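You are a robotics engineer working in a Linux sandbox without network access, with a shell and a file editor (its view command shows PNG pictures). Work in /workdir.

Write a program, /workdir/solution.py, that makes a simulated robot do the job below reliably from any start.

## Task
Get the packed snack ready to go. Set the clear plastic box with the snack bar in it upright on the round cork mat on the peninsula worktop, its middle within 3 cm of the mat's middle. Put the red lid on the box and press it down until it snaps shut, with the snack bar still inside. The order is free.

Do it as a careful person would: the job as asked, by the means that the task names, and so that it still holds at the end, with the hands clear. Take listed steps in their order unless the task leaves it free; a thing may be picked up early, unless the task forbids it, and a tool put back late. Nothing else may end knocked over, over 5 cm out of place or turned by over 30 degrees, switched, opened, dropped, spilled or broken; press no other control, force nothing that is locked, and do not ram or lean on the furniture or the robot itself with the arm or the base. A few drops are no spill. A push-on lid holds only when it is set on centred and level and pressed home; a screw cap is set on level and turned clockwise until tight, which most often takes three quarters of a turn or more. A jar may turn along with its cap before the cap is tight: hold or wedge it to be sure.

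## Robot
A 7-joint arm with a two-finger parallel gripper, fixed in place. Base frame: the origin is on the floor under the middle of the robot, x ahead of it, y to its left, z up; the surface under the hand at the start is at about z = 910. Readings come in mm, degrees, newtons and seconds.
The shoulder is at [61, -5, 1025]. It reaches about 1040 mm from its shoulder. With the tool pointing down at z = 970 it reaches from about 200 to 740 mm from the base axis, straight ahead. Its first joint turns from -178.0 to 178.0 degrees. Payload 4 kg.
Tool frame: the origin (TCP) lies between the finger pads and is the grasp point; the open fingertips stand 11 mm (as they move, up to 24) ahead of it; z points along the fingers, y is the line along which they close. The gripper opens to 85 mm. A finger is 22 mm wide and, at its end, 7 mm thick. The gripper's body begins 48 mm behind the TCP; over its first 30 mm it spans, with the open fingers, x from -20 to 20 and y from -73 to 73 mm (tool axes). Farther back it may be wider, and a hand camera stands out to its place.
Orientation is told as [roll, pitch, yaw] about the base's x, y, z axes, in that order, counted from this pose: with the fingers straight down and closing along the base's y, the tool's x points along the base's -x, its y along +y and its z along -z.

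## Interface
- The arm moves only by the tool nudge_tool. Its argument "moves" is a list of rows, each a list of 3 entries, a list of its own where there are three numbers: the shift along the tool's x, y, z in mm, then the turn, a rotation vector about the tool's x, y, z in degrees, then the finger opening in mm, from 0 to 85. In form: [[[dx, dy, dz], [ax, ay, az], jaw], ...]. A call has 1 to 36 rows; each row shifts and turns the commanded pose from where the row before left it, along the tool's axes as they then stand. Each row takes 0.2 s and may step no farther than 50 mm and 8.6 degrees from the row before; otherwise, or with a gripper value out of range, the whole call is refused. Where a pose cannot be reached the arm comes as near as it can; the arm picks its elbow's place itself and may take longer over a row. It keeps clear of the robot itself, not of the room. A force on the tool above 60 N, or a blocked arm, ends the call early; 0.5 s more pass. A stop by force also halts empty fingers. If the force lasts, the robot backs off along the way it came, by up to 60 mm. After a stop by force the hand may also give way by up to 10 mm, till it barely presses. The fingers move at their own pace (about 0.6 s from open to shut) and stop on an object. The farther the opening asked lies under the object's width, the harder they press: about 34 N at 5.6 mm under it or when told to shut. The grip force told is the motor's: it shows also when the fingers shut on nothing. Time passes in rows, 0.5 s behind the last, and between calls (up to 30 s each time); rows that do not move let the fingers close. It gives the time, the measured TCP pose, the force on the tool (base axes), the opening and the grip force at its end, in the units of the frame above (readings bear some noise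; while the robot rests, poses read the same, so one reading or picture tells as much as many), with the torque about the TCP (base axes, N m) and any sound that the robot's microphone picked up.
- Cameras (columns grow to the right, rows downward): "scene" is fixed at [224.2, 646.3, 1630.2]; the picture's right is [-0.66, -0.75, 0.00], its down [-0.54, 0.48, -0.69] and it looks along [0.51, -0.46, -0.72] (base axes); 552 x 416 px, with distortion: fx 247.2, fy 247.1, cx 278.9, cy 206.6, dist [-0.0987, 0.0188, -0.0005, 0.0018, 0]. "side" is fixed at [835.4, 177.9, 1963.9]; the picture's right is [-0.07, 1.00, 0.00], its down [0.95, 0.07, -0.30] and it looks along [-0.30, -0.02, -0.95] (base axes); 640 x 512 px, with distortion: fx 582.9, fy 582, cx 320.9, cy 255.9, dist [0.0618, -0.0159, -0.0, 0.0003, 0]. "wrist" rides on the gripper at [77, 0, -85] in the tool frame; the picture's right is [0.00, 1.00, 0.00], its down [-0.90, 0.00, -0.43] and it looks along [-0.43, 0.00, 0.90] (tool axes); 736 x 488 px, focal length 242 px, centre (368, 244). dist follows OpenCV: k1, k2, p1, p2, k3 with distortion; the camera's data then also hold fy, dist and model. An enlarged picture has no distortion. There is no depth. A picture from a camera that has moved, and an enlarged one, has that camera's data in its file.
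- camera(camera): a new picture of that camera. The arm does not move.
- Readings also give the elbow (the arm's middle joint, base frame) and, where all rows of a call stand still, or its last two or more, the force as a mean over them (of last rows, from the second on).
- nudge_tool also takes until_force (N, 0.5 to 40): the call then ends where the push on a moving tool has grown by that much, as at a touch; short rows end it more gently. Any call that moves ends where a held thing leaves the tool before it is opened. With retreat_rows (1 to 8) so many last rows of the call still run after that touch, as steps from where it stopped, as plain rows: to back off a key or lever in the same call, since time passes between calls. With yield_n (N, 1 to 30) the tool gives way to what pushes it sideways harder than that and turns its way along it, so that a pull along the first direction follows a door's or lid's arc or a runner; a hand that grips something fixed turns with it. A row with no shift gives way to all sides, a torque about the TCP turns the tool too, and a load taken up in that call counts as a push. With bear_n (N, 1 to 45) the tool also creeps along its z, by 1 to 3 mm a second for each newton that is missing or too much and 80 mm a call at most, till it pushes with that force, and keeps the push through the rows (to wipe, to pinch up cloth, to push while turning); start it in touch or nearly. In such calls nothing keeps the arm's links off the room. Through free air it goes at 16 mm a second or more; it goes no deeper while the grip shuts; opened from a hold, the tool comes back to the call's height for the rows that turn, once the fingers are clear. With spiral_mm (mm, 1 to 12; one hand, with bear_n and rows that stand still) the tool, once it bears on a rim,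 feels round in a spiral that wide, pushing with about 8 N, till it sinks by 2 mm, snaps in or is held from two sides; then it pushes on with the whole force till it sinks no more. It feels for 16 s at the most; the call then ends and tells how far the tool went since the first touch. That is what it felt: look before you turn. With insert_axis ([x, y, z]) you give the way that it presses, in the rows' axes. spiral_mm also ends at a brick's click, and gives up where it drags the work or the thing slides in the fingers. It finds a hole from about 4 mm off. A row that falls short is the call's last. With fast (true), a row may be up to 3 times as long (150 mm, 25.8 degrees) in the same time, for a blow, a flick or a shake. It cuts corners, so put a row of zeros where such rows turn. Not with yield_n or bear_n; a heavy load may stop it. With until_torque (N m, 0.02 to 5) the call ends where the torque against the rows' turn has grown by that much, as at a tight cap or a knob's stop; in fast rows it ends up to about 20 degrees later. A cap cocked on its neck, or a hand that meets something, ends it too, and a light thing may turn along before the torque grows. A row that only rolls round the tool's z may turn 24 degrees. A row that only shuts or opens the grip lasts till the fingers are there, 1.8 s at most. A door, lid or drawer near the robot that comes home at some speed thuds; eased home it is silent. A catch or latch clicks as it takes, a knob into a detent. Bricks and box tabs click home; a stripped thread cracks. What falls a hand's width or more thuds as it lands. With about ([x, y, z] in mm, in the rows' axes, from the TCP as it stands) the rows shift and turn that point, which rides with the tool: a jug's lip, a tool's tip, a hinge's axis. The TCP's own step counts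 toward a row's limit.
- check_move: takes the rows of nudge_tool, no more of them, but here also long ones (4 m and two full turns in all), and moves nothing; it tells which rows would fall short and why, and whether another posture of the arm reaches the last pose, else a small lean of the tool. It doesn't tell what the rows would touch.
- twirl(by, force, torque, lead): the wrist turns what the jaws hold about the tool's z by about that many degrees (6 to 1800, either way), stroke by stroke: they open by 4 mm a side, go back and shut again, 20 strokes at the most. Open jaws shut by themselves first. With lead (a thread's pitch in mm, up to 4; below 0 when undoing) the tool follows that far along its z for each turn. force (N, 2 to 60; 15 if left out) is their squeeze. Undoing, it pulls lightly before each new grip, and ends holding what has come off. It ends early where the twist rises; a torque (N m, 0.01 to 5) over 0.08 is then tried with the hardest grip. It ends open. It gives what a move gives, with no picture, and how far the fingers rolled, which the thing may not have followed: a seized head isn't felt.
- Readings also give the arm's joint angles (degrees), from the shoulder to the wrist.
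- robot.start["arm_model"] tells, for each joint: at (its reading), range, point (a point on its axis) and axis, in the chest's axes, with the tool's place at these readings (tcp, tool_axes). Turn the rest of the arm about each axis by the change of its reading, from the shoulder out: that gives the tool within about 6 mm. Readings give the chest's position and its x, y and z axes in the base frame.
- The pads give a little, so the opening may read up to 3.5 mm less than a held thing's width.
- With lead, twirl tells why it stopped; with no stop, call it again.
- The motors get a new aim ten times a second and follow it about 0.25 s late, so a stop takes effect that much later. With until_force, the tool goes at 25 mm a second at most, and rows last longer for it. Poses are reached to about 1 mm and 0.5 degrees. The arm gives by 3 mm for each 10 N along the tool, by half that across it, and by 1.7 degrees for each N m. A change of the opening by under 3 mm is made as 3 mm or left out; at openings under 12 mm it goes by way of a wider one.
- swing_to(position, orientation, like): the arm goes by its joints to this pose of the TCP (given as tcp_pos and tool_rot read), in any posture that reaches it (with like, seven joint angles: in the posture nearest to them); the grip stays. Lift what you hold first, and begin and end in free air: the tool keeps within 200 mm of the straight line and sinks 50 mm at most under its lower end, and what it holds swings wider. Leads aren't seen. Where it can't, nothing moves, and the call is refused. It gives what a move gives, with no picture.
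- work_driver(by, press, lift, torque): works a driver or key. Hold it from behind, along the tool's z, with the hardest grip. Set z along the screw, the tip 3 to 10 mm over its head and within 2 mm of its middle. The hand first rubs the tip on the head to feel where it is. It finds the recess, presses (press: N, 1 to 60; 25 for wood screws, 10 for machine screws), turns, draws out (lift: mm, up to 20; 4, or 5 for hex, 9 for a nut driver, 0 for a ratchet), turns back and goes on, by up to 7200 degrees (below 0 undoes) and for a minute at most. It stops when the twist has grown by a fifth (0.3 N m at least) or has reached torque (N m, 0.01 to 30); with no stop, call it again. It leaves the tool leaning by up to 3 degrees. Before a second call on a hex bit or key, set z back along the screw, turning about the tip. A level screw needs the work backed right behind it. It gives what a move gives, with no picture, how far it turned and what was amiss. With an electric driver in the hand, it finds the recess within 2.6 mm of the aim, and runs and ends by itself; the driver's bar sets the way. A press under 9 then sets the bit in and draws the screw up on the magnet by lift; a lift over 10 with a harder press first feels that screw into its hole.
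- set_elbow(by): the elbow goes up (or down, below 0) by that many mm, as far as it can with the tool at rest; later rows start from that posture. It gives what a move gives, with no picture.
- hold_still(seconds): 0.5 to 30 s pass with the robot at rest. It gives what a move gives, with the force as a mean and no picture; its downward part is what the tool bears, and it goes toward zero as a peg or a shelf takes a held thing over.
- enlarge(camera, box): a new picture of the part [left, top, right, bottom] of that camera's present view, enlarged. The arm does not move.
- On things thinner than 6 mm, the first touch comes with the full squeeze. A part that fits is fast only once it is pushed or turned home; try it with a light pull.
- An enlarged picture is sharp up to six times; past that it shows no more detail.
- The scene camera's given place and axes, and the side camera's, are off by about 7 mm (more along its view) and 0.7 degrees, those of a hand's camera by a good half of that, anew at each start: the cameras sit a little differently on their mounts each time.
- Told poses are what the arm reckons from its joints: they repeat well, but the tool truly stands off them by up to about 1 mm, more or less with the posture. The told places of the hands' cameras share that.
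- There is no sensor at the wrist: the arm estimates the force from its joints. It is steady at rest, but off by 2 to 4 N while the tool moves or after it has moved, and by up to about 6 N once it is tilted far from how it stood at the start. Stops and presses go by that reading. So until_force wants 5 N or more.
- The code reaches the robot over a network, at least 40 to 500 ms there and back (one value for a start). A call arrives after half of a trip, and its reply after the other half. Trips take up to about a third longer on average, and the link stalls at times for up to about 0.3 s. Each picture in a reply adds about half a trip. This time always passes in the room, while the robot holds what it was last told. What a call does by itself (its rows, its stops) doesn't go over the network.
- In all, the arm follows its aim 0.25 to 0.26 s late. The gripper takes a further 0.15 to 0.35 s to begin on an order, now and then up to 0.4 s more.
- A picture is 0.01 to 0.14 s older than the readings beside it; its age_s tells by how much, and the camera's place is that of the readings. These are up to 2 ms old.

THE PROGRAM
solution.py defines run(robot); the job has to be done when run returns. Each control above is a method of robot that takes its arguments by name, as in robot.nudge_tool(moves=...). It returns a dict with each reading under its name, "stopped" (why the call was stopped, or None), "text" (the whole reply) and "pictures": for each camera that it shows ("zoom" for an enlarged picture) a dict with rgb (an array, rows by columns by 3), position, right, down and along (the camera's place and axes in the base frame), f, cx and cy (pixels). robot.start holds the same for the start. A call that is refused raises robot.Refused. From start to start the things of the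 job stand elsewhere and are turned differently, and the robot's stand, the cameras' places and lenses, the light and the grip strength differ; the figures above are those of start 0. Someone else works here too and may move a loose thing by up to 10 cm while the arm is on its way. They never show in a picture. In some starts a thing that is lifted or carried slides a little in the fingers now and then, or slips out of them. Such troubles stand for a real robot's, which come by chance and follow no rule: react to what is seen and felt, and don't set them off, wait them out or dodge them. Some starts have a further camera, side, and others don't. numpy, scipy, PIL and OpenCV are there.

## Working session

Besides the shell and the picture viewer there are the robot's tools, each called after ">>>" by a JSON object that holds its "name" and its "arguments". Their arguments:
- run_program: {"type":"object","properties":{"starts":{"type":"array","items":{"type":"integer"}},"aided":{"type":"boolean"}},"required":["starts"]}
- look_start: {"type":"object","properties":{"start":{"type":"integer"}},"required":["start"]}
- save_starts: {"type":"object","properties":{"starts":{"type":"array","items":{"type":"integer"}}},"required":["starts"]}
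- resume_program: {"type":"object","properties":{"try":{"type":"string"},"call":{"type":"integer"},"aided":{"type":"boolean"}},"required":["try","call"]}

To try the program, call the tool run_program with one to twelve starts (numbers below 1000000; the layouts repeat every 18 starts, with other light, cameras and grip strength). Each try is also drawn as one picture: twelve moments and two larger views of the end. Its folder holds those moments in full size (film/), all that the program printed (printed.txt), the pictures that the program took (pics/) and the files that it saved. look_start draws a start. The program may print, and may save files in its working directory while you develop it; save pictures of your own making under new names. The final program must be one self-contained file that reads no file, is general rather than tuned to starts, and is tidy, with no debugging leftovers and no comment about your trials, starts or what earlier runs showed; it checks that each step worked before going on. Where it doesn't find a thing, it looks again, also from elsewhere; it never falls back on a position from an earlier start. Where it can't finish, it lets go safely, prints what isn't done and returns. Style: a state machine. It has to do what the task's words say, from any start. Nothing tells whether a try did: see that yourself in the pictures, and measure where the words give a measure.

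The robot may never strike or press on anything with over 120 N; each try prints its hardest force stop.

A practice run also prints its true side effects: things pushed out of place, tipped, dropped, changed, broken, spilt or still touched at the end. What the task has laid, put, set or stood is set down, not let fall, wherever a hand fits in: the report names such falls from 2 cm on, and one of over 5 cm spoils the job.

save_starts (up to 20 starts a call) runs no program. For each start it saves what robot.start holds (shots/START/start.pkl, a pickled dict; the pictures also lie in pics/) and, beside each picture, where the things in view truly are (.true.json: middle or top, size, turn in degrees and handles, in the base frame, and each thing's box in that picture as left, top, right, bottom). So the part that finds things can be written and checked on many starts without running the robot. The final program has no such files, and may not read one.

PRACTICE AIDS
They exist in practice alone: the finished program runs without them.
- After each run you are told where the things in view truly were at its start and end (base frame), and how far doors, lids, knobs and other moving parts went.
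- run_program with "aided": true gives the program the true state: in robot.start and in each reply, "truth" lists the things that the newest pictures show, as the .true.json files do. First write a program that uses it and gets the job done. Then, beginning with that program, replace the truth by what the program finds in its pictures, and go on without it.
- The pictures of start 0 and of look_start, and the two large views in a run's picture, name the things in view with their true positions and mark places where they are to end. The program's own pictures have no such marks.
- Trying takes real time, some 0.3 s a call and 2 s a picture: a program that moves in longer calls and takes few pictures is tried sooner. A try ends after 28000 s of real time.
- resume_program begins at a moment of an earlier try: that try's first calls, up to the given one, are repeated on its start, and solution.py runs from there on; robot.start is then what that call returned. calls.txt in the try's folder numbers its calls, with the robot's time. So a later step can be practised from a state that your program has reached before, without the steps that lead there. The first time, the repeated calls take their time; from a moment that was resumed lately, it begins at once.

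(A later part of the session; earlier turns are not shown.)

View /workdir/pics/m_scene0.png

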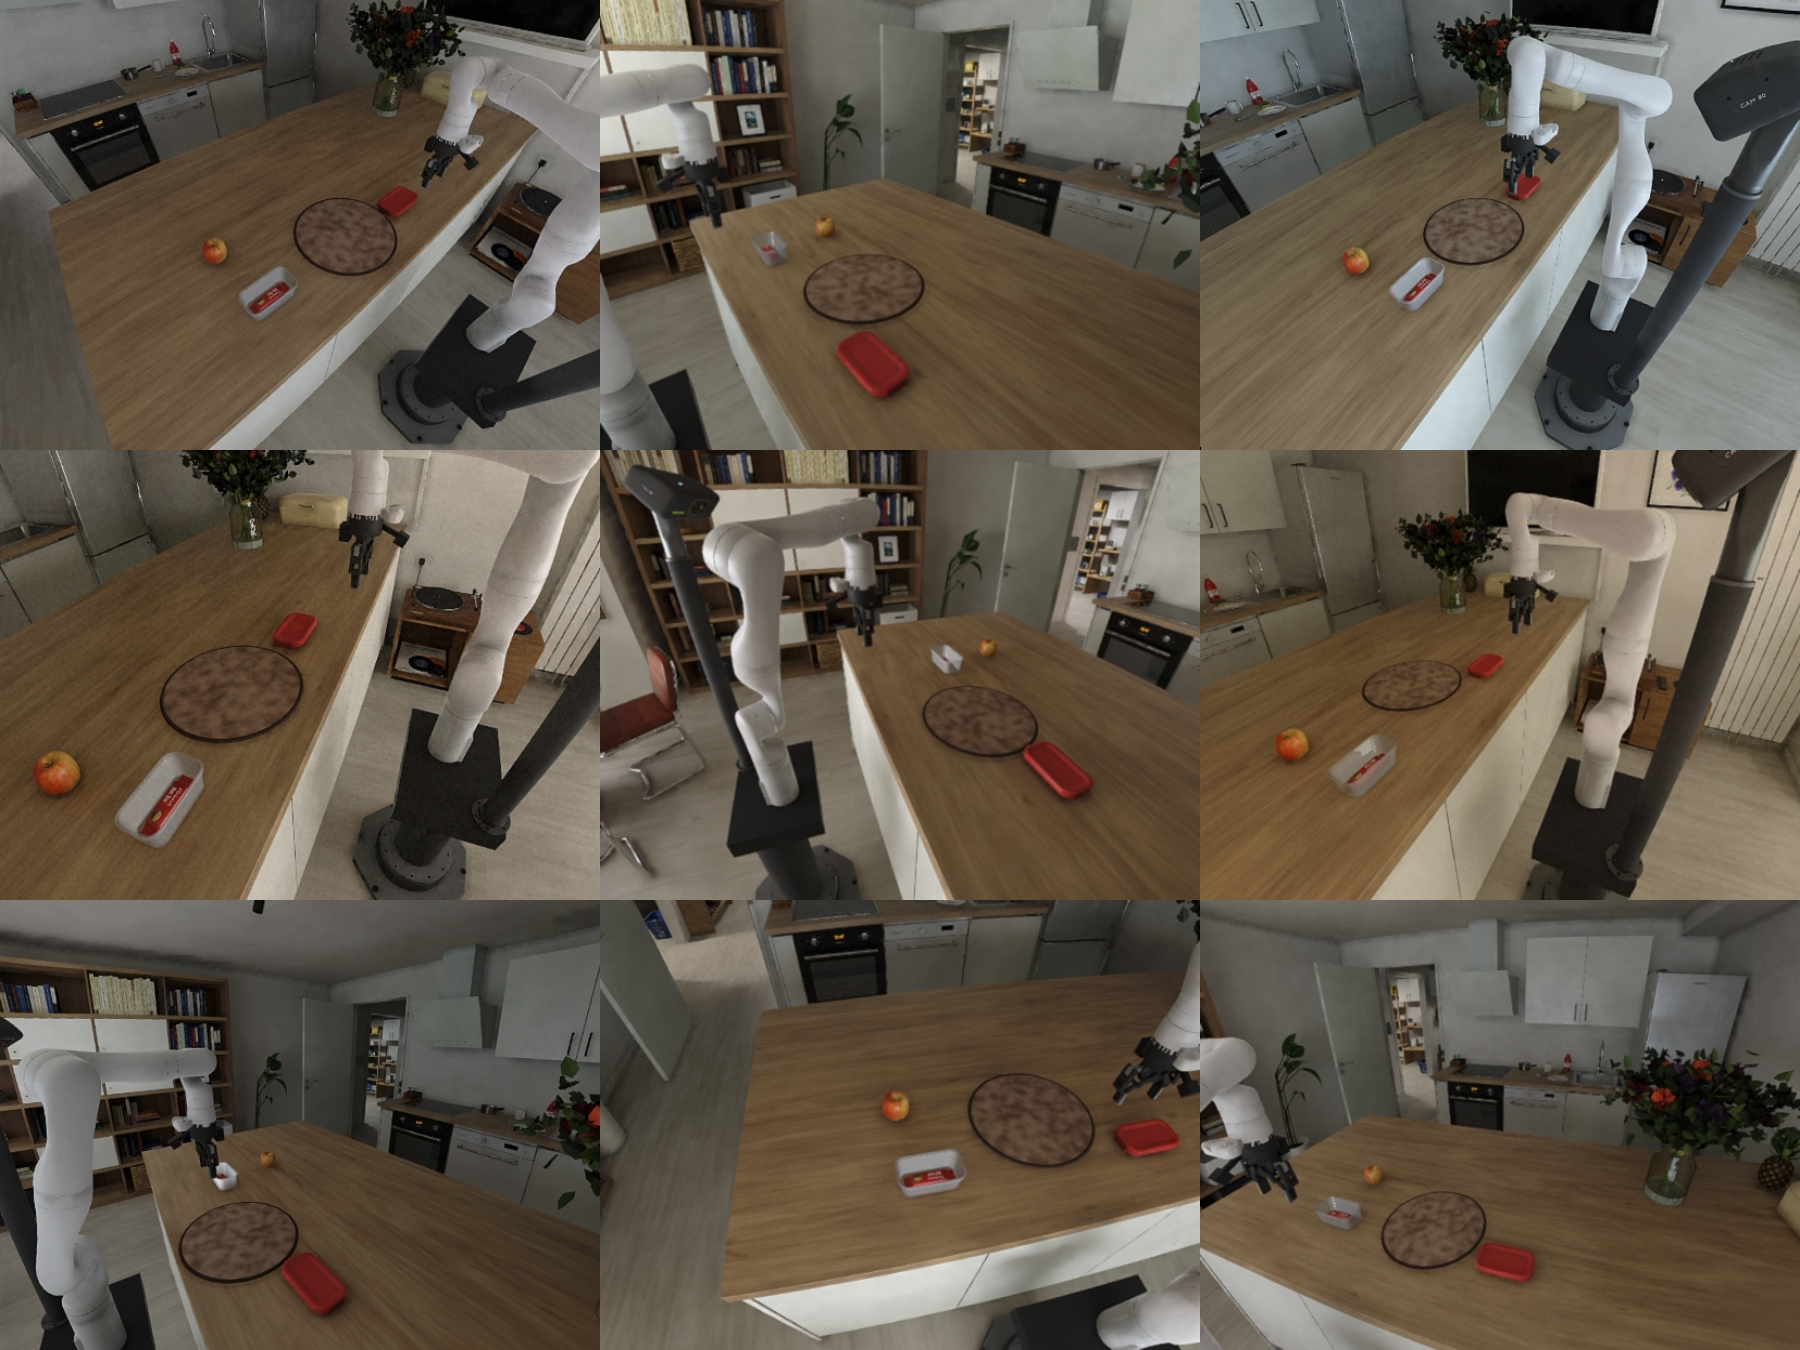

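View /workdir/pics/m_side0.png

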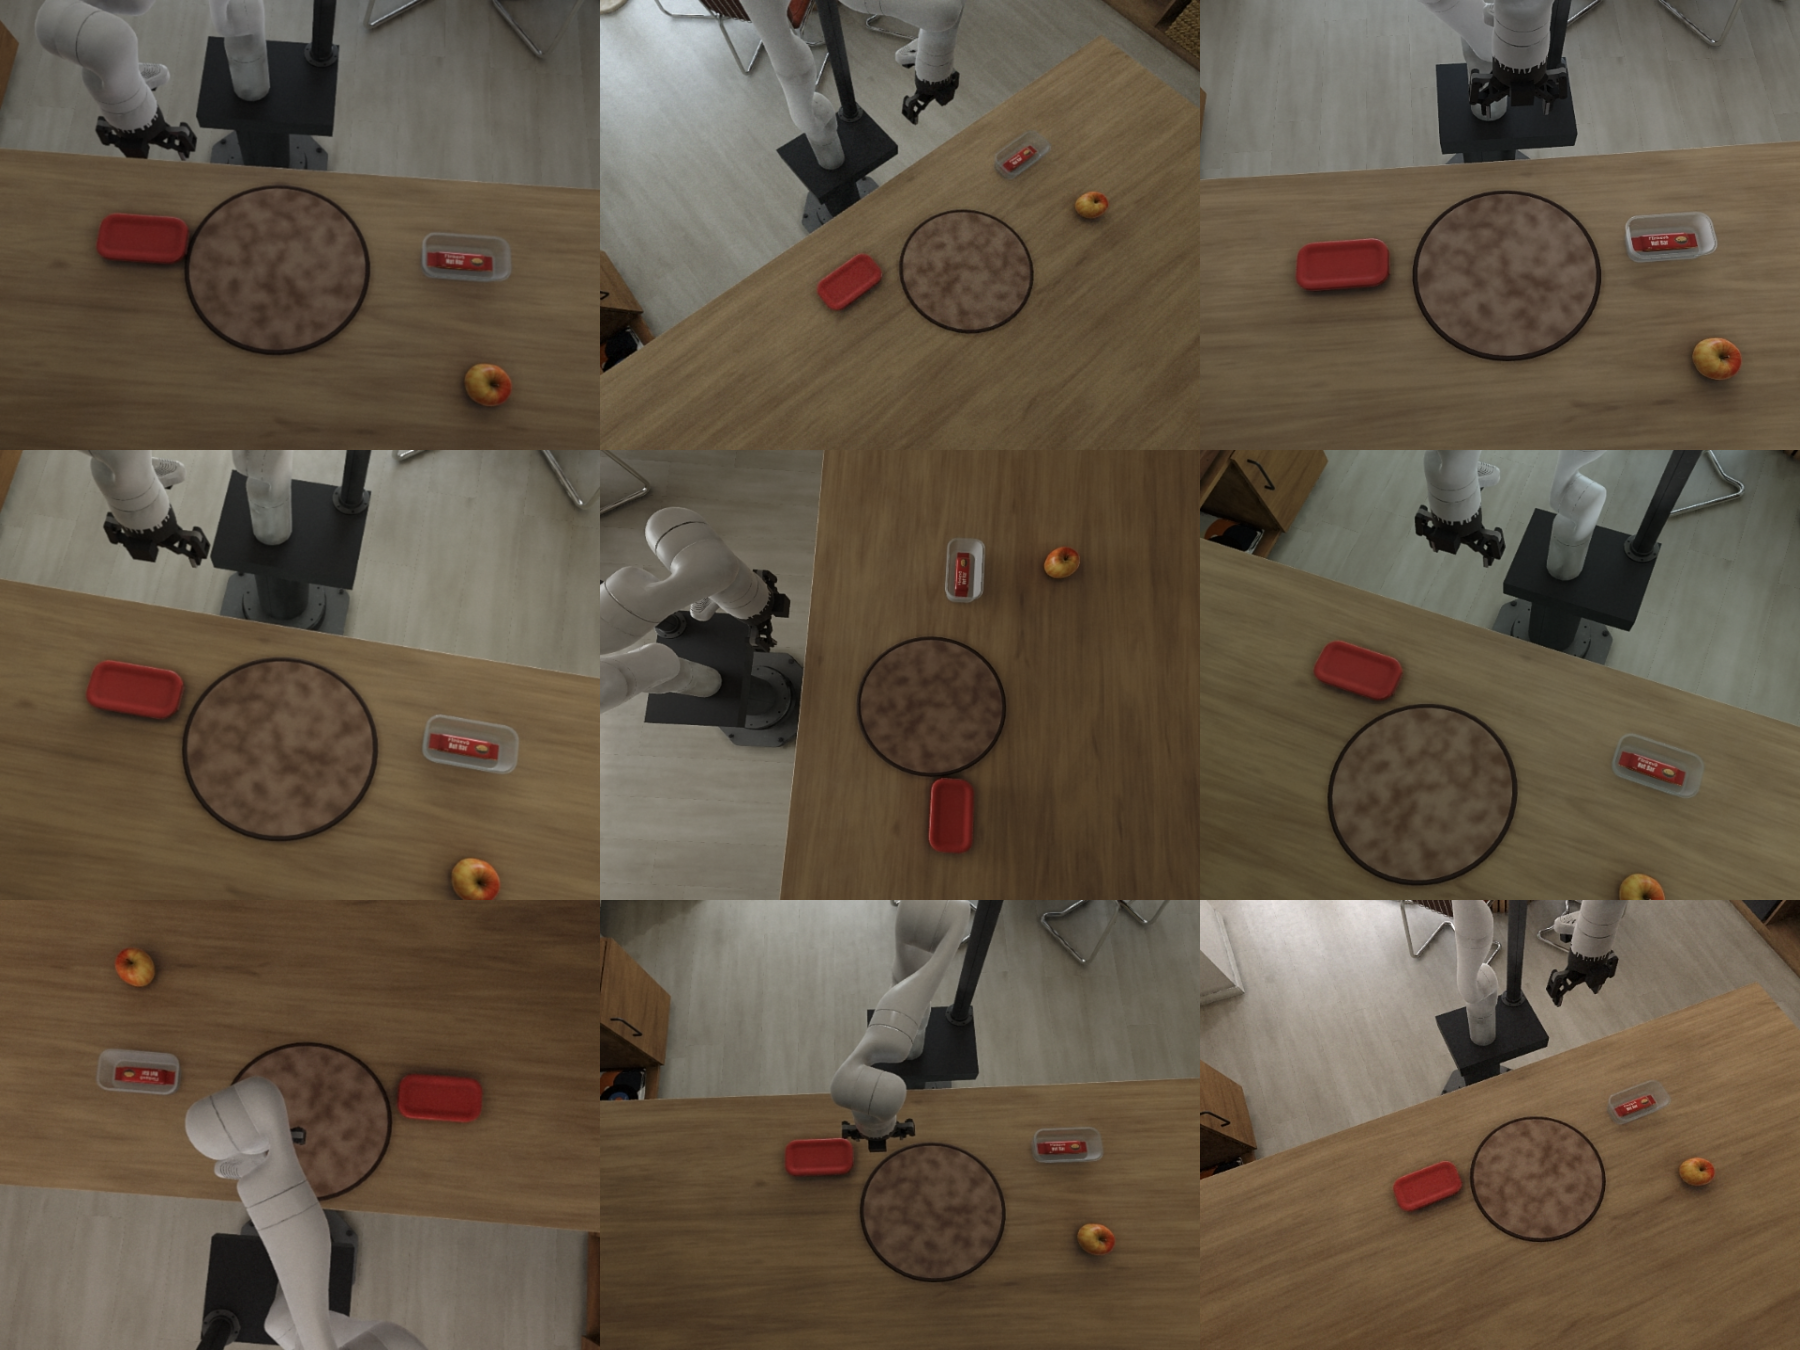

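View /workdir/pics/m_side1.png

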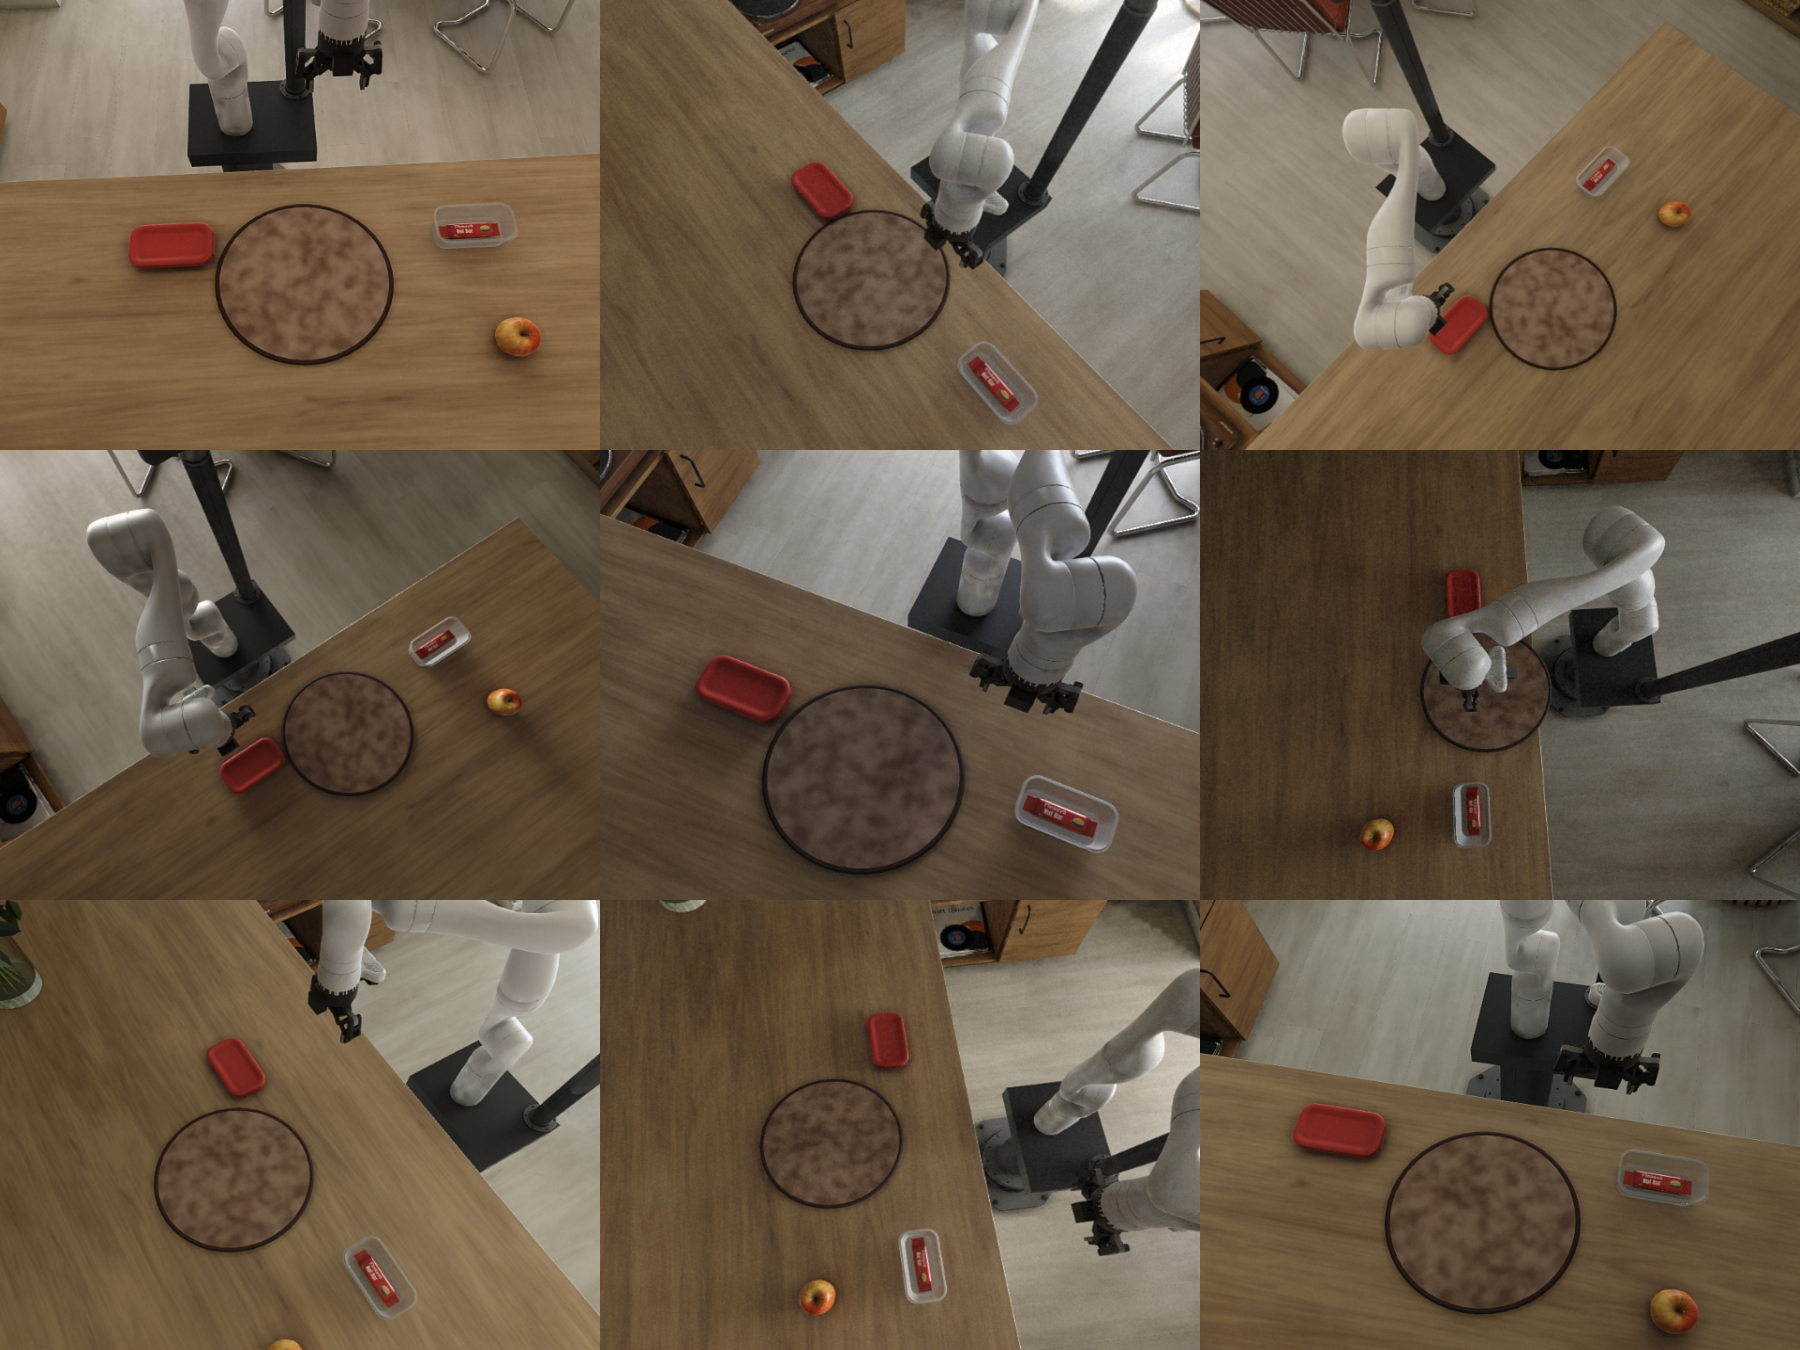

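```bash
cd /workdir; cat > lib.py <<'E'
import numpy as np, cv2
from scipy.spatial.transform import Rotation as Rot
R0=np.diag([-1.,1.,-1.])
def rot_of(rpy): return Rot.from_euler('xyz',rpy,degrees=True).as_matrix()@R0
def rpy_of(R): return Rot.from_matrix(R@R0).as_euler('xyz',degrees=True)
class Arm:
    def __init__(s,robot):
        s.r=robot; s.last=robot.start; s.jaw=85. if robot.start['width']>80 else 0.
    @property
    def p(s): return np.array(s.last['tcp_pos'],float)
    @property
    def R(s): return rot_of(s.last['tool_rot'])
    def rows(s,p0,R0_,p1,R1,jaw,step=40.,ang=8.):
        rv=Rot.from_matrix(R0_.T@R1).as_rotvec()
        n=int(max(1,np.ceil(np.linalg.norm(p1-p0)/step),np.ceil(np.degrees(np.linalg.norm(rv))/ang)))
        out=[];R=R0_
        for i in range(n):
            out.append([(R.T@(p1-p0)/n).tolist(),np.degrees(rv/n).tolist(),float(jaw)])
            R=R@Rot.from_rotvec(rv/n).as_matrix()
        return out
    def go(s,p=None,R=None,jaw=None,step=40.,ang=8.,show=True,**kw):
        if jaw is not None: s.jaw=jaw
        p=s.p if p is None else np.array(p,float)
        R=s.R if R is None else R
        rows=s.rows(s.p,s.R,p,R,s.jaw,step,ang)
        for i in range(0,len(rows),36):
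            s.last=s.r.nudge_tool(moves=rows[i:i+36],**kw)
            if s.last['stopped']: break
        if show: s.show(f'go {np.round(p,1)}')
        return s.last
    def show(s,tag=''):
        l=s.last
        print(tag,'|',l['time_s'],l['tcp_pos'],l['tool_rot'],'F',l['contact_force'],'T',l['ft_torque'],'w',l['width'],l['gripper_force'],'J',l['joint angles'],l['stopped'],{k:v for k,v in l.items() if k not in('time_s','tcp_pos','tool_rot','contact_force','ft_torque','width','gripper_force','joint angles','stopped','text','pictures','elbow','chest position','chest axes','truth','arm_model')},list(l.get('pictures',{})))
E
cat > mk.sh <<'E'
#!/bin/bash
cat lib.py "$1" > solution.py
E
chmod +x mk.sh
cat > e1.py <<'E'
def run(robot):
    a=Arm(robot)
    print(robot.start.get('truth'))
    lid=np.array([560,-147,928.]); box=np.array([560,473,940.])
    a.go(lid+[0,0,130],rot_of([0,0,0]))
    print(a.last['text'])
    r=robot.camera(camera='wrist'); print(r['text'])
    a.go(lid+[-60,0,60],rot_of([0,0,0]))
    robot.camera(camera='wrist')
    a.go(lid+[-120,0,30],rot_of([0,-35,0]))
    robot.camera(camera='wrist')
    r=robot.enlarge(camera='wrist',box=[184,100,552,344]); print(r['text'])
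    r=robot.enlarge(camera='scene',box=[336,160,400,210])
    a.go(lid+[-60,0,160],rot_of([0,0,0]))
    a.go(box+[-60,0,160],rot_of([0,0,0]))
    robot.camera(camera='wrist')
    a.go(box+[0,0,100],rot_of([0,0,0]))
    robot.camera(camera='wrist')
    a.go(box+[-120,0,40],rot_of([0,-35,0]))
    robot.camera(camera='wrist')
    r=robot.enlarge(camera='scene',box=[206,236,286,306])
E
./mk.sh e1.py
```

```text
(no output)
```

>>> {"name": "run_program", "arguments": {"starts": [0], "aided": true}}

```text
start 0: the program ran to its end; ended at 13 s after 16 calls; force stops 0; side effects: none; picture: runs/002_start0/film.png
truly, at the start (base frame, mm): food box middle [560.0, 473.0, 940.0], turned 90.0 degrees; round place mat middle [594.0, 120.0, 913.0], turned 141.0 degrees; lid middle [560.0, -147.0, 928.0], turned 90.0 degrees
truly, at the end (base frame, mm): food box middle [560.0, 473.0, 940.0], turned 90.0 degrees; round place mat middle [594.0, 120.0, 913.0], turned 141.0 degrees; snack bar middle [560.0, 473.0, 924.0], turned 90.0 degrees; apple middle [800.0, 513.0, 943.0], turned 90.0 degrees
5, -0.02] w 85.1 0.0 J [2.3, 31.8, 35.7, 65.3, -17.9, 88.2, -150.3] None {"joints allow a turn about the tool's z of": [30.0, -360.0]} []
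time_s: 1.4
tcp_pos: [560.2, -147.2, 1058.3]
tool_rot: [0.1, 0.1, 0.0]
contact_force: [-2.3, -0.2, -1.7]
ft_torque: [0.09, -0.35, -0.02]
width: 85.1
gripper_force: 0.0
joint angles: [2.3, 31.8, 35.7, 65.3, -17.9, 88.2, -150.3]
elbow: [285.1, 3.1, 1380.0]
joints allow a turn about the tool's z of: [30.0, -360.0]
chest position: [0.1, 0.1, 1024.8]
chest axes: [[1.0, 0.0, 0.0001], [0.0, 1.0, 0.0], [-0.0001, 0.0, 1.0]]
taken
go [ 500. -147.  988.] | 2.6 [499.7, -146.9, 987.3] [0.1, -0.2, 0.0] F [-1.2, -0.5, -0.4] T [0.23, -0.26, 0.25] w 85.1 0.1 J [5.3, 26.0, 36.3, 88.3, -16.1, 70.8, -146.5] None {"joints allow a turn about the tool's z of": [70.0, -360.0]} []
go [ 440. -147.  958.] | 4.7 [440.0, -147.3, 958.8] [-0.2, -35.0, -0.2] F [0.8, 1.0, -2.9] T [0.03, -0.03, -0.02] w 85.1 0.1 J [-17.9, 4.8, 19.6, 133.0, -60.3, 25.0, -91.1] None {"joints allow a turn about the tool's z of": [80.0, -270.0]} []
2.00 times; it has an f, cx and cy of its own
go [ 500. -147. 1088.] | 7.5 [500.2, -146.3, 1087.3] [-0.2, 0.1, 0.5] F [-3.3, 0.2, -1.5] T [0.04, -0.45, 0.12] w 85.1 0.0 J [4.0, 22.5, 35.3, 73.9, -12.6, 87.4, -149.8] None {"joints allow a turn about the tool's z of": [30.0, -350.0]} []
go [ 500.  473. 1100.] | 10.6 [500.5, 288.8, 1097.0] [0.2, -0.2, 0.1] F [-0.1, 0.4, -0.6] T [0.03, -0.03, 0.06] w 85.1 0.1 J [64.8, 54.3, 103.4, 58.4, -63.6, 117.5, -175.4] None {'out of reach, approached as far as the arm can': 'row 12 (row 12: joint 6, 7 at its end (1 is at the shoulder); short by 30.0 mm and 0.0 degrees)', "joints allow a turn about the tool's z of": [0.0, -360.0]} []
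go [ 560.  473. 1040.] | 11.5 [501.6, 290.7, 1095.0] [0.1, -0.3, 0.2] F [-2.2, -0.2, -0.5] T [0.11, -0.35, 0.07] w 85.1 0.1 J [64.8, 54.5, 103.1, 58.1, -63.6, 117.3, -175.7] None {'out of reach, approached as far as the arm can': 'row 1 (row 1: joint 6, 7 at its end (1 is at the shoulder); short by 30.0 mm and 0.0 degrees)', "joints allow a turn about the tool's z of": [0.0, -360.0]} []
go [440. 473. 980.] | 13.1 [469.0, 384.7, 1034.3] [0.2, -18.7, 0.6] F [-1.4, 1.1, -0.7] T [-0.1, -0.32, 0.16] w 85.1 0.1 J [80.0, 78.3, 135.0, 78.7, -87.3, 117.4, -175.1] None {'out of reach, approached as far as the arm can': 'row 4 (row 4: joint 6, 7 at its end (1 is at the shoulder); short by 32.0 mm and 5.0 degrees)', "joints allow a turn about the tool's z of": [0.0, -350.0]} []
```

```bash
cd /workdir; ls runs/002_start0 runs/002_start0/*/; cat runs/002_start0/calls.txt; head -c 2500 runs/002_start0/printed.txt
```

```text
runs/002_start0:
calls.txt
film
film.png
pics
printed.txt
solution.py

runs/002_start0/film/:
00_0s.png
01_0s.png
02_7s.png
03_7s.png
04_7s.png
05_7s.png
06_13s.png
07_13s.png
08_13s.png
09_13s.png
10_13s.png
11_13s.png

runs/002_start0/pics/:
000_scene.json
000_scene.png
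000_side.json
000_side.png
000_wrist.json
000_wrist.png
002_wrist.json
002_wrist.png
004_wrist.json
004_wrist.png
006_wrist.json
006_wrist.png
007_zoom.json
007_zoom.png
008_zoom.json
008_zoom.png
012_wrist.json
012_wrist.png
014_wrist.json
014_wrist.png
017_wrist.json
017_wrist.png
018_zoom.json
018_zoom.png
1 1.4 s nudge_tool
2 1.4 s camera
3 2.6 s nudge_tool
4 2.7 s camera
5 4.7 s nudge_tool
6 4.7 s camera
7 4.8 s enlarge
8 4.9 s enlarge
9 7.5 s nudge_tool
10 10.6 s nudge_tool
11 10.7 s camera
12 11.5 s nudge_tool
13 11.5 s camera
14 13.1 s nudge_tool
15 13.2 s camera
16 13.2 s enlarge
[{'name': 'food box', 'centre': [560.0, 473.0, 940.0], 'size': [162.0, 90.0, 61.0], 'yaw': 90.0, 'tilt': 0, 'foot_top_z': [910.0, 971.0]}, {'name': 'round place mat', 'centre': [594.0, 120.0, 913.0], 'size': [360.0, 360.0, 6.0], 'yaw': 141.0, 'tilt': 0, 'foot_top_z': [910.0, 916.0]}, {'name': 'lid', 'centre': [560.0, -147.0, 928.0], 'size': [170.0, 98.0, 17.0], 'yaw': 90.0, 'tilt': 0, 'foot_top_z': [920.0, 937.0]}]
go [ 560. -147. 1058.] | 1.4 [560.2, -147.2, 1058.3] [0.1, 0.1, 0.0] F [-2.3, -0.2, -1.7] T [0.09, -0.35, -0.02] w 85.1 0.0 J [2.3, 31.8, 35.7, 65.3, -17.9, 88.2, -150.3] None {"joints allow a turn about the tool's z of": [30.0, -360.0]} []
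time_s: 1.4
tcp_pos: [560.2, -147.2, 1058.3]
tool_rot: [0.1, 0.1, 0.0]
contact_force: [-2.3, -0.2, -1.7]
ft_torque: [0.09, -0.35, -0.02]
width: 85.1
gripper_force: 0.0
joint angles: [2.3, 31.8, 35.7, 65.3, -17.9, 88.2, -150.3]
elbow: [285.1, 3.1, 1380.0]
joints allow a turn about the tool's z of: [30.0, -360.0]
chest position: [0.1, 0.1, 1024.8]
chest axes: [[1.0, 0.0, 0.0001], [0.0, 1.0, 0.0], [-0.0001, 0.0, 1.0]]
taken
go [ 500. -147.  988.] | 2.6 [499.7, -146.9, 987.3] [0.1, -0.2, 0.0] F [-1.2, -0.5, -0.4] T [0.23, -0.26, 0.25] w 85.1 0.1 J [5.3, 26.0, 36.3, 88.3, -16.1, 70.8, -146.5] None {"joints allow a turn about the tool's z of": [70.0, -360.0]} []
go [ 440. -147.  958.] | 4.7 [440.0, -147.3, 958.8] [-0.2, -35.0, -0.2] F [0.8, 1.0, -2.9] T [0.03, -0.03, -0.02] w 85.1 0.1 J [-17.9, 4.8, 19.6, 133.0, -60.3, 25.0, -91.1] None {"joints allow a turn about the tool's z of": [80.0, -270.0]} []
2.00 times; it has an f, cx and cy of its own
go [ 500. -147. 1088.] | 7.5 [500.2, -146.3, 1087.3] [-0.2, 0.1, 0.5] F [-3.3, 0.2, -1.5] T [0.04, -0.45, 0.12] w 85.1 0.0 J [4.0, 22.5, 35.3, 73.9, -12.6, 87.4, -149.8] None {"joints allow a turn about the tool's z of": [30.0, -350.0]} []
go [ 500.  473. 1100.] | 10.6 [500.5, 288.8, 1097.0] [0.2, -0.2, 0.1] F [-0.1, 0.4, -0.6] T [0.03, -0.03, 0.06] w 85.1 0.1 J [64.8, 54.3, 103.4, 58.4, -63.6, 117.5, -175.4] None {'out of reach, approached as far as the arm can': 'row 12 (row 12: joint 6, 7 at its end (1 is at the shoulder); short by 30.0 mm and 0.0 degrees)', "joints allow a turn about the tool's z of": [0.0, -360.0]} []
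go [ 560.  473. 1040.] | 11.5 [501.6, 290.7, 1095.0] [0.1, -0.3, 0.2] F [-2.2, -0.2, -0.5] T [0.11, -0.35, 0.07] w 85.1 0.1 J [64.8, 54.5, 103.1, 58.1, -63.6, 117.3, -175.7] None {'out of reach, approached as far as the arm can': 'row 1 (row 1: joint 6, 7
```

View /workdir/runs/002_start0/film.png

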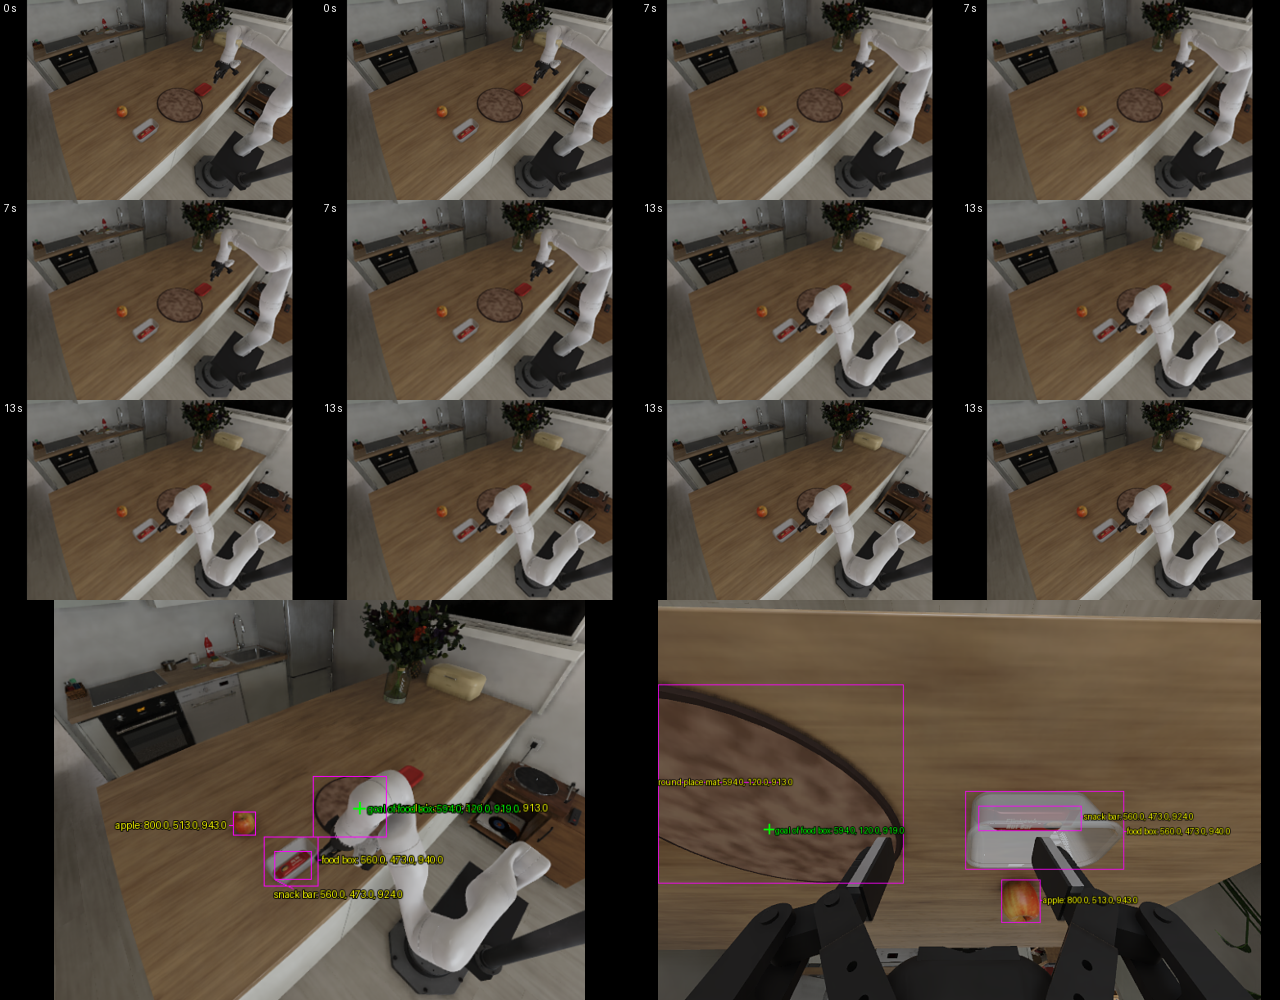

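```bash
cd /workdir; cat > mont.py <<'E'
import sys,cv2,numpy as np
out=sys.argv[1]; cols=int(sys.argv[2]); W=int(sys.argv[3])
ims=[]
for f in sys.argv[4:]:
    im=cv2.imread(f); s=W/im.shape[1]; im=cv2.resize(im,(W,int(im.shape[0]*s)),interpolation=cv2.INTER_AREA if s<1 else cv2.INTER_CUBIC)
    cv2.putText(im,'/'.join(f.split('/')[-3::2]),(4,14),0,0.45,(0,255,255),1); ims.append(im)
H=max(i.shape[0] for i in ims)
ims=[cv2.copyMakeBorder(i,0,H-i.shape[0],0,0,0) for i in ims]
while len(ims)%cols: ims.append(np.zeros_like(ims[0]))
cv2.imwrite(out,np.vstack([np.hstack(ims[i:i+cols]) for i in range(0,len(ims),cols)]))
E
P=runs/002_start0/pics; python3 mont.py pics/a.png 2 800 $P/002_wrist.png $P/004_wrist.png $P/006_wrist.png $P/007_zoom.png $P/008_zoom.png $P/018_zoom.png
```

```text
(no output)
```

View /workdir/pics/a.png

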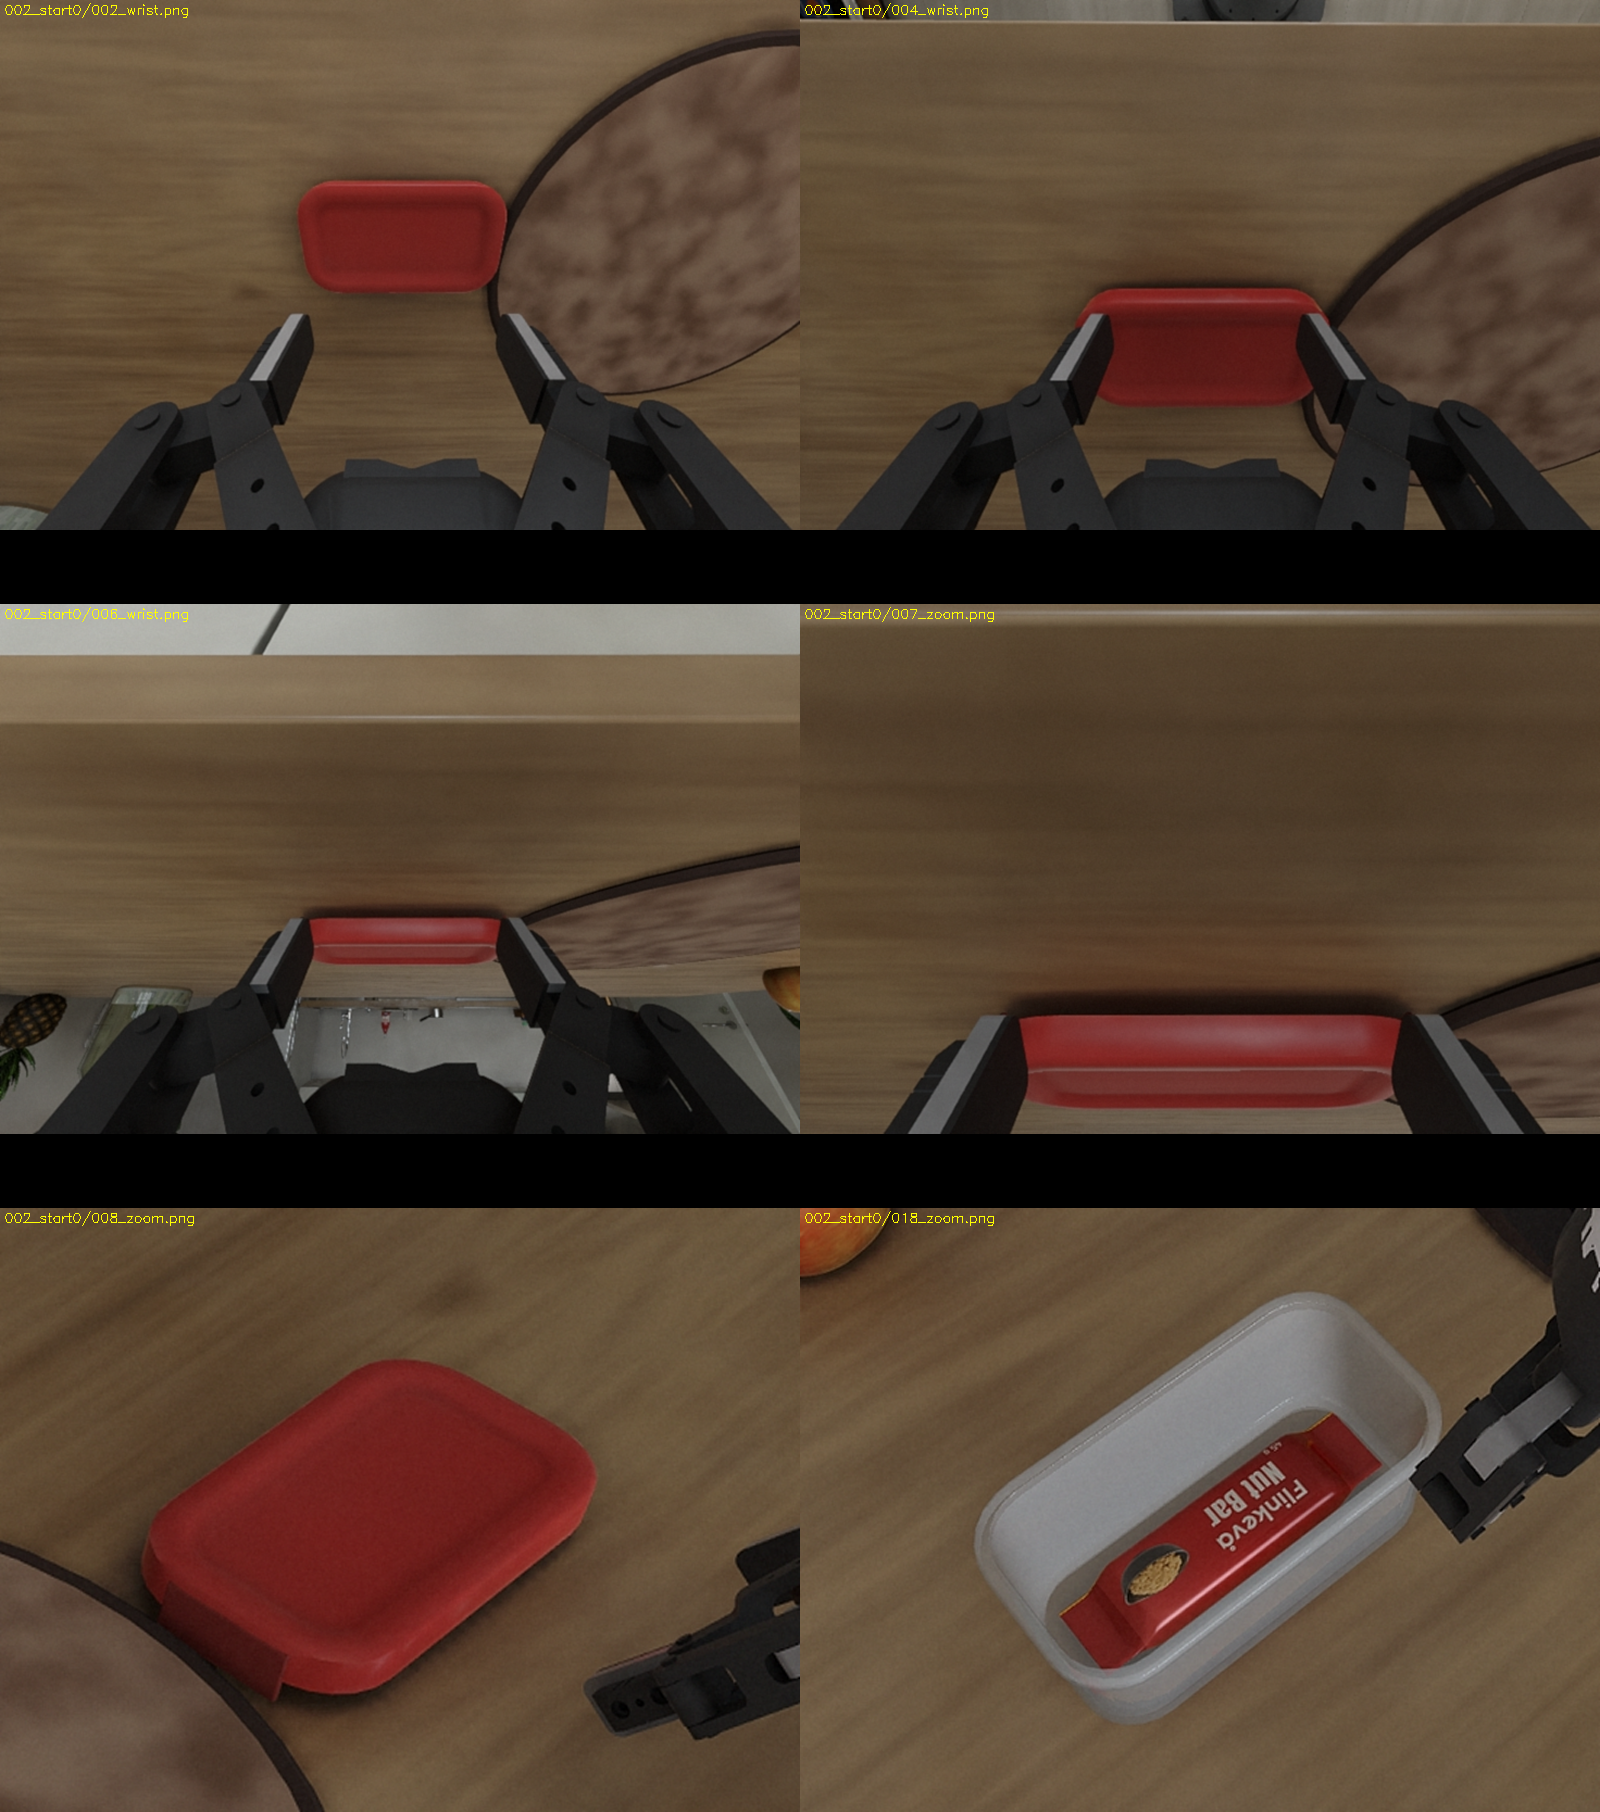

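```bash
cd /workdir; cat >> lib.py <<'E'
class Kin:
    def __init__(s,start):
        m=start['arm_model']; c=np.array(start['chest position']); A=np.array(start['chest axes']).T
        s.at=np.array(m['at']); s.lim=np.array(m['range'])
        s.pt=np.array(m['point'])@A.T+c; s.ax=np.array(m['axis'])@A.T; s.ax/=np.linalg.norm(s.ax,axis=1)[:,None]
        s.tcp=A@np.array(m['tcp'])+c; s.R=A@np.array(m['tool_axes']).T
    def fk(s,q):
        R=np.eye(3);t=np.zeros(3);pts=[];axs=[]
        Rs=Rot.from_rotvec(s.ax*np.radians(q-s.at)[:,None]).as_matrix()
        for i in range(7):
            pts.append(R@s.pt[i]+t);axs.append(R@s.ax[i])
            t=t+R@(s.pt[i]-Rs[i]@s.pt[i]);R=R@Rs[i]
        return R@s.tcp+t,R@s.R,np.array(pts),np.array(axs)
    def ik(s,p,R,q0,iters=60,margin=3,pref=None):
        q=np.array(q0,float)
        for it in range(iters):
            p1,R1,pts,axs=s.fk(q)
            e=np.r_[p-p1,300*Rot.from_matrix(R@R1.T).as_rotvec()]
            J=np.vstack([np.cross(axs,p1-pts).T,300*axs.T])
            Ji=J.T@np.linalg.inv(J@J.T+100*np.eye(6))
            dq=Ji@e
            if pref is not None and it<iters-10:
                g=np.zeros(7); g[2]=np.radians(pref-q[2])*0.5
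                dq+=g-Ji@J@g
            dq*=min(1,0.4/np.abs(dq).max())
            q=np.clip(q+np.degrees(dq),s.lim[:,0]+margin,s.lim[:,1]-margin)
        return q,np.linalg.norm(e)
    def best(s,p,R):
        b=None
        az=np.degrees(np.arctan2(p[1],p[0]-60))
        for q5,q6,q7 in [(0,80,0),(0,80,120),(0,80,-120),(70,60,0),(-70,60,0),(0,-40,0),(70,60,120),(-70,60,-120),(70,60,-120),(-70,60,120)]:
            q,e=s.ik(p,R,[az,30,0,80,q5,q6,q7],pref=0)
            m=np.minimum(q-s.lim[:,0],s.lim[:,1]-q).min()
            c=e*10-min(m,40)+abs(q[2])*0.3+abs(q[4])*0.1
            if b is None or c<b[0]: b=(c,q,e)
        return b[1],b[2]
def frame(z,x):
    z=np.array(z,float);z/=np.linalg.norm(z);x=np.array(x,float);x=x-z*(x@z);x/=np.linalg.norm(x)
    return np.c_[x,np.cross(z,x),z]
def swing(a,k,p,R):
    q,e=k.best(np.array(p,float),R)
    print('ik',q.round(),round(e,1))
    a.last=a.r.swing_to(position=list(map(float,p)),orientation=rpy_of(R).tolist(),like=q.tolist()); a.show('swing')
E
cat > t.py <<'E'
from lib import *
import pickle
s=pickle.load(open('shots/0/start.pkl','rb')); k=Kin(s)
np.set_printoptions(suppress=True,precision=1)
p,R,pts,ax=k.fk(np.zeros(7)); print(p,R,pts,ax)
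p,R,pts,ax=k.fk(np.array([80.0, 78.3, 135.0, 78.7, -87.3, 117.4, -175.1])); print(p,rpy_of(R))
for p,R in [([560,-147,950],rot_of([0,0,180])),([560,-147,950],rot_of([0,0,90])),([755,-51,975],rot_of([0,0,180])),([703,310,960],rot_of([0,0,90])),([420,-350,1010],frame([1,1,-0.4],[0,0,-1]))]:
    q,e=k.best(np.array(p,float),R); print(q,e,k.fk(q)[2][3])
E
python3 t.py
```

```text
[  60.2    1.4 2069.4] [[-1. -0.  0.]
 [ 0. -1. -0.]
 [ 0. -0.  1.]] [[  60.2    0.1  896.4]
 [  60.2   -5.3 1024.8]
 [  60.2  -11.7 1235.2]
 [  60.2   -5.3 1445.6]
 [  60.2    1.  1654. ]
 [  60.3    1.3 1759.9]
 [  60.2    1.4 1927.3]] [[ 0.  0.  1.]
 [ 0.  1.  0.]
 [-0. -0. -1.]
 [ 0.  1.  0.]
 [-0. -0. -1.]
 [ 0.  1. -0.]
 [-0.  0. -1.]]
[ 469.1  384.5 1034. ] [  0.2 -18.7   0.6]
[-16.5  33.1  -0.   79.   -0.   68.   16.5] 3.838640066308379e-13 [ 278.7  -70.4 1377.4]
[-16.5  33.1  -0.   79.   -0.   68.  -73.5] 1.6703819093573837e-13 [ 278.7  -70.4 1377.4]
[ -4.5  73.3   3.2   5.   -3.4 114.    3.9] 107.62753609168817 [ 461.7  -37.  1145.3]
[  25.    79.4    4.8    5.    -5.4  114.  -117. ] 161.9231574137296 [ 437.5  169.9 1101.6]
[-75.2  51.8  -0.   75.7 -58.5 102.6 -44.7] 6.915958990566253e-13 [ 139.3 -320.8 1285.2]
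```

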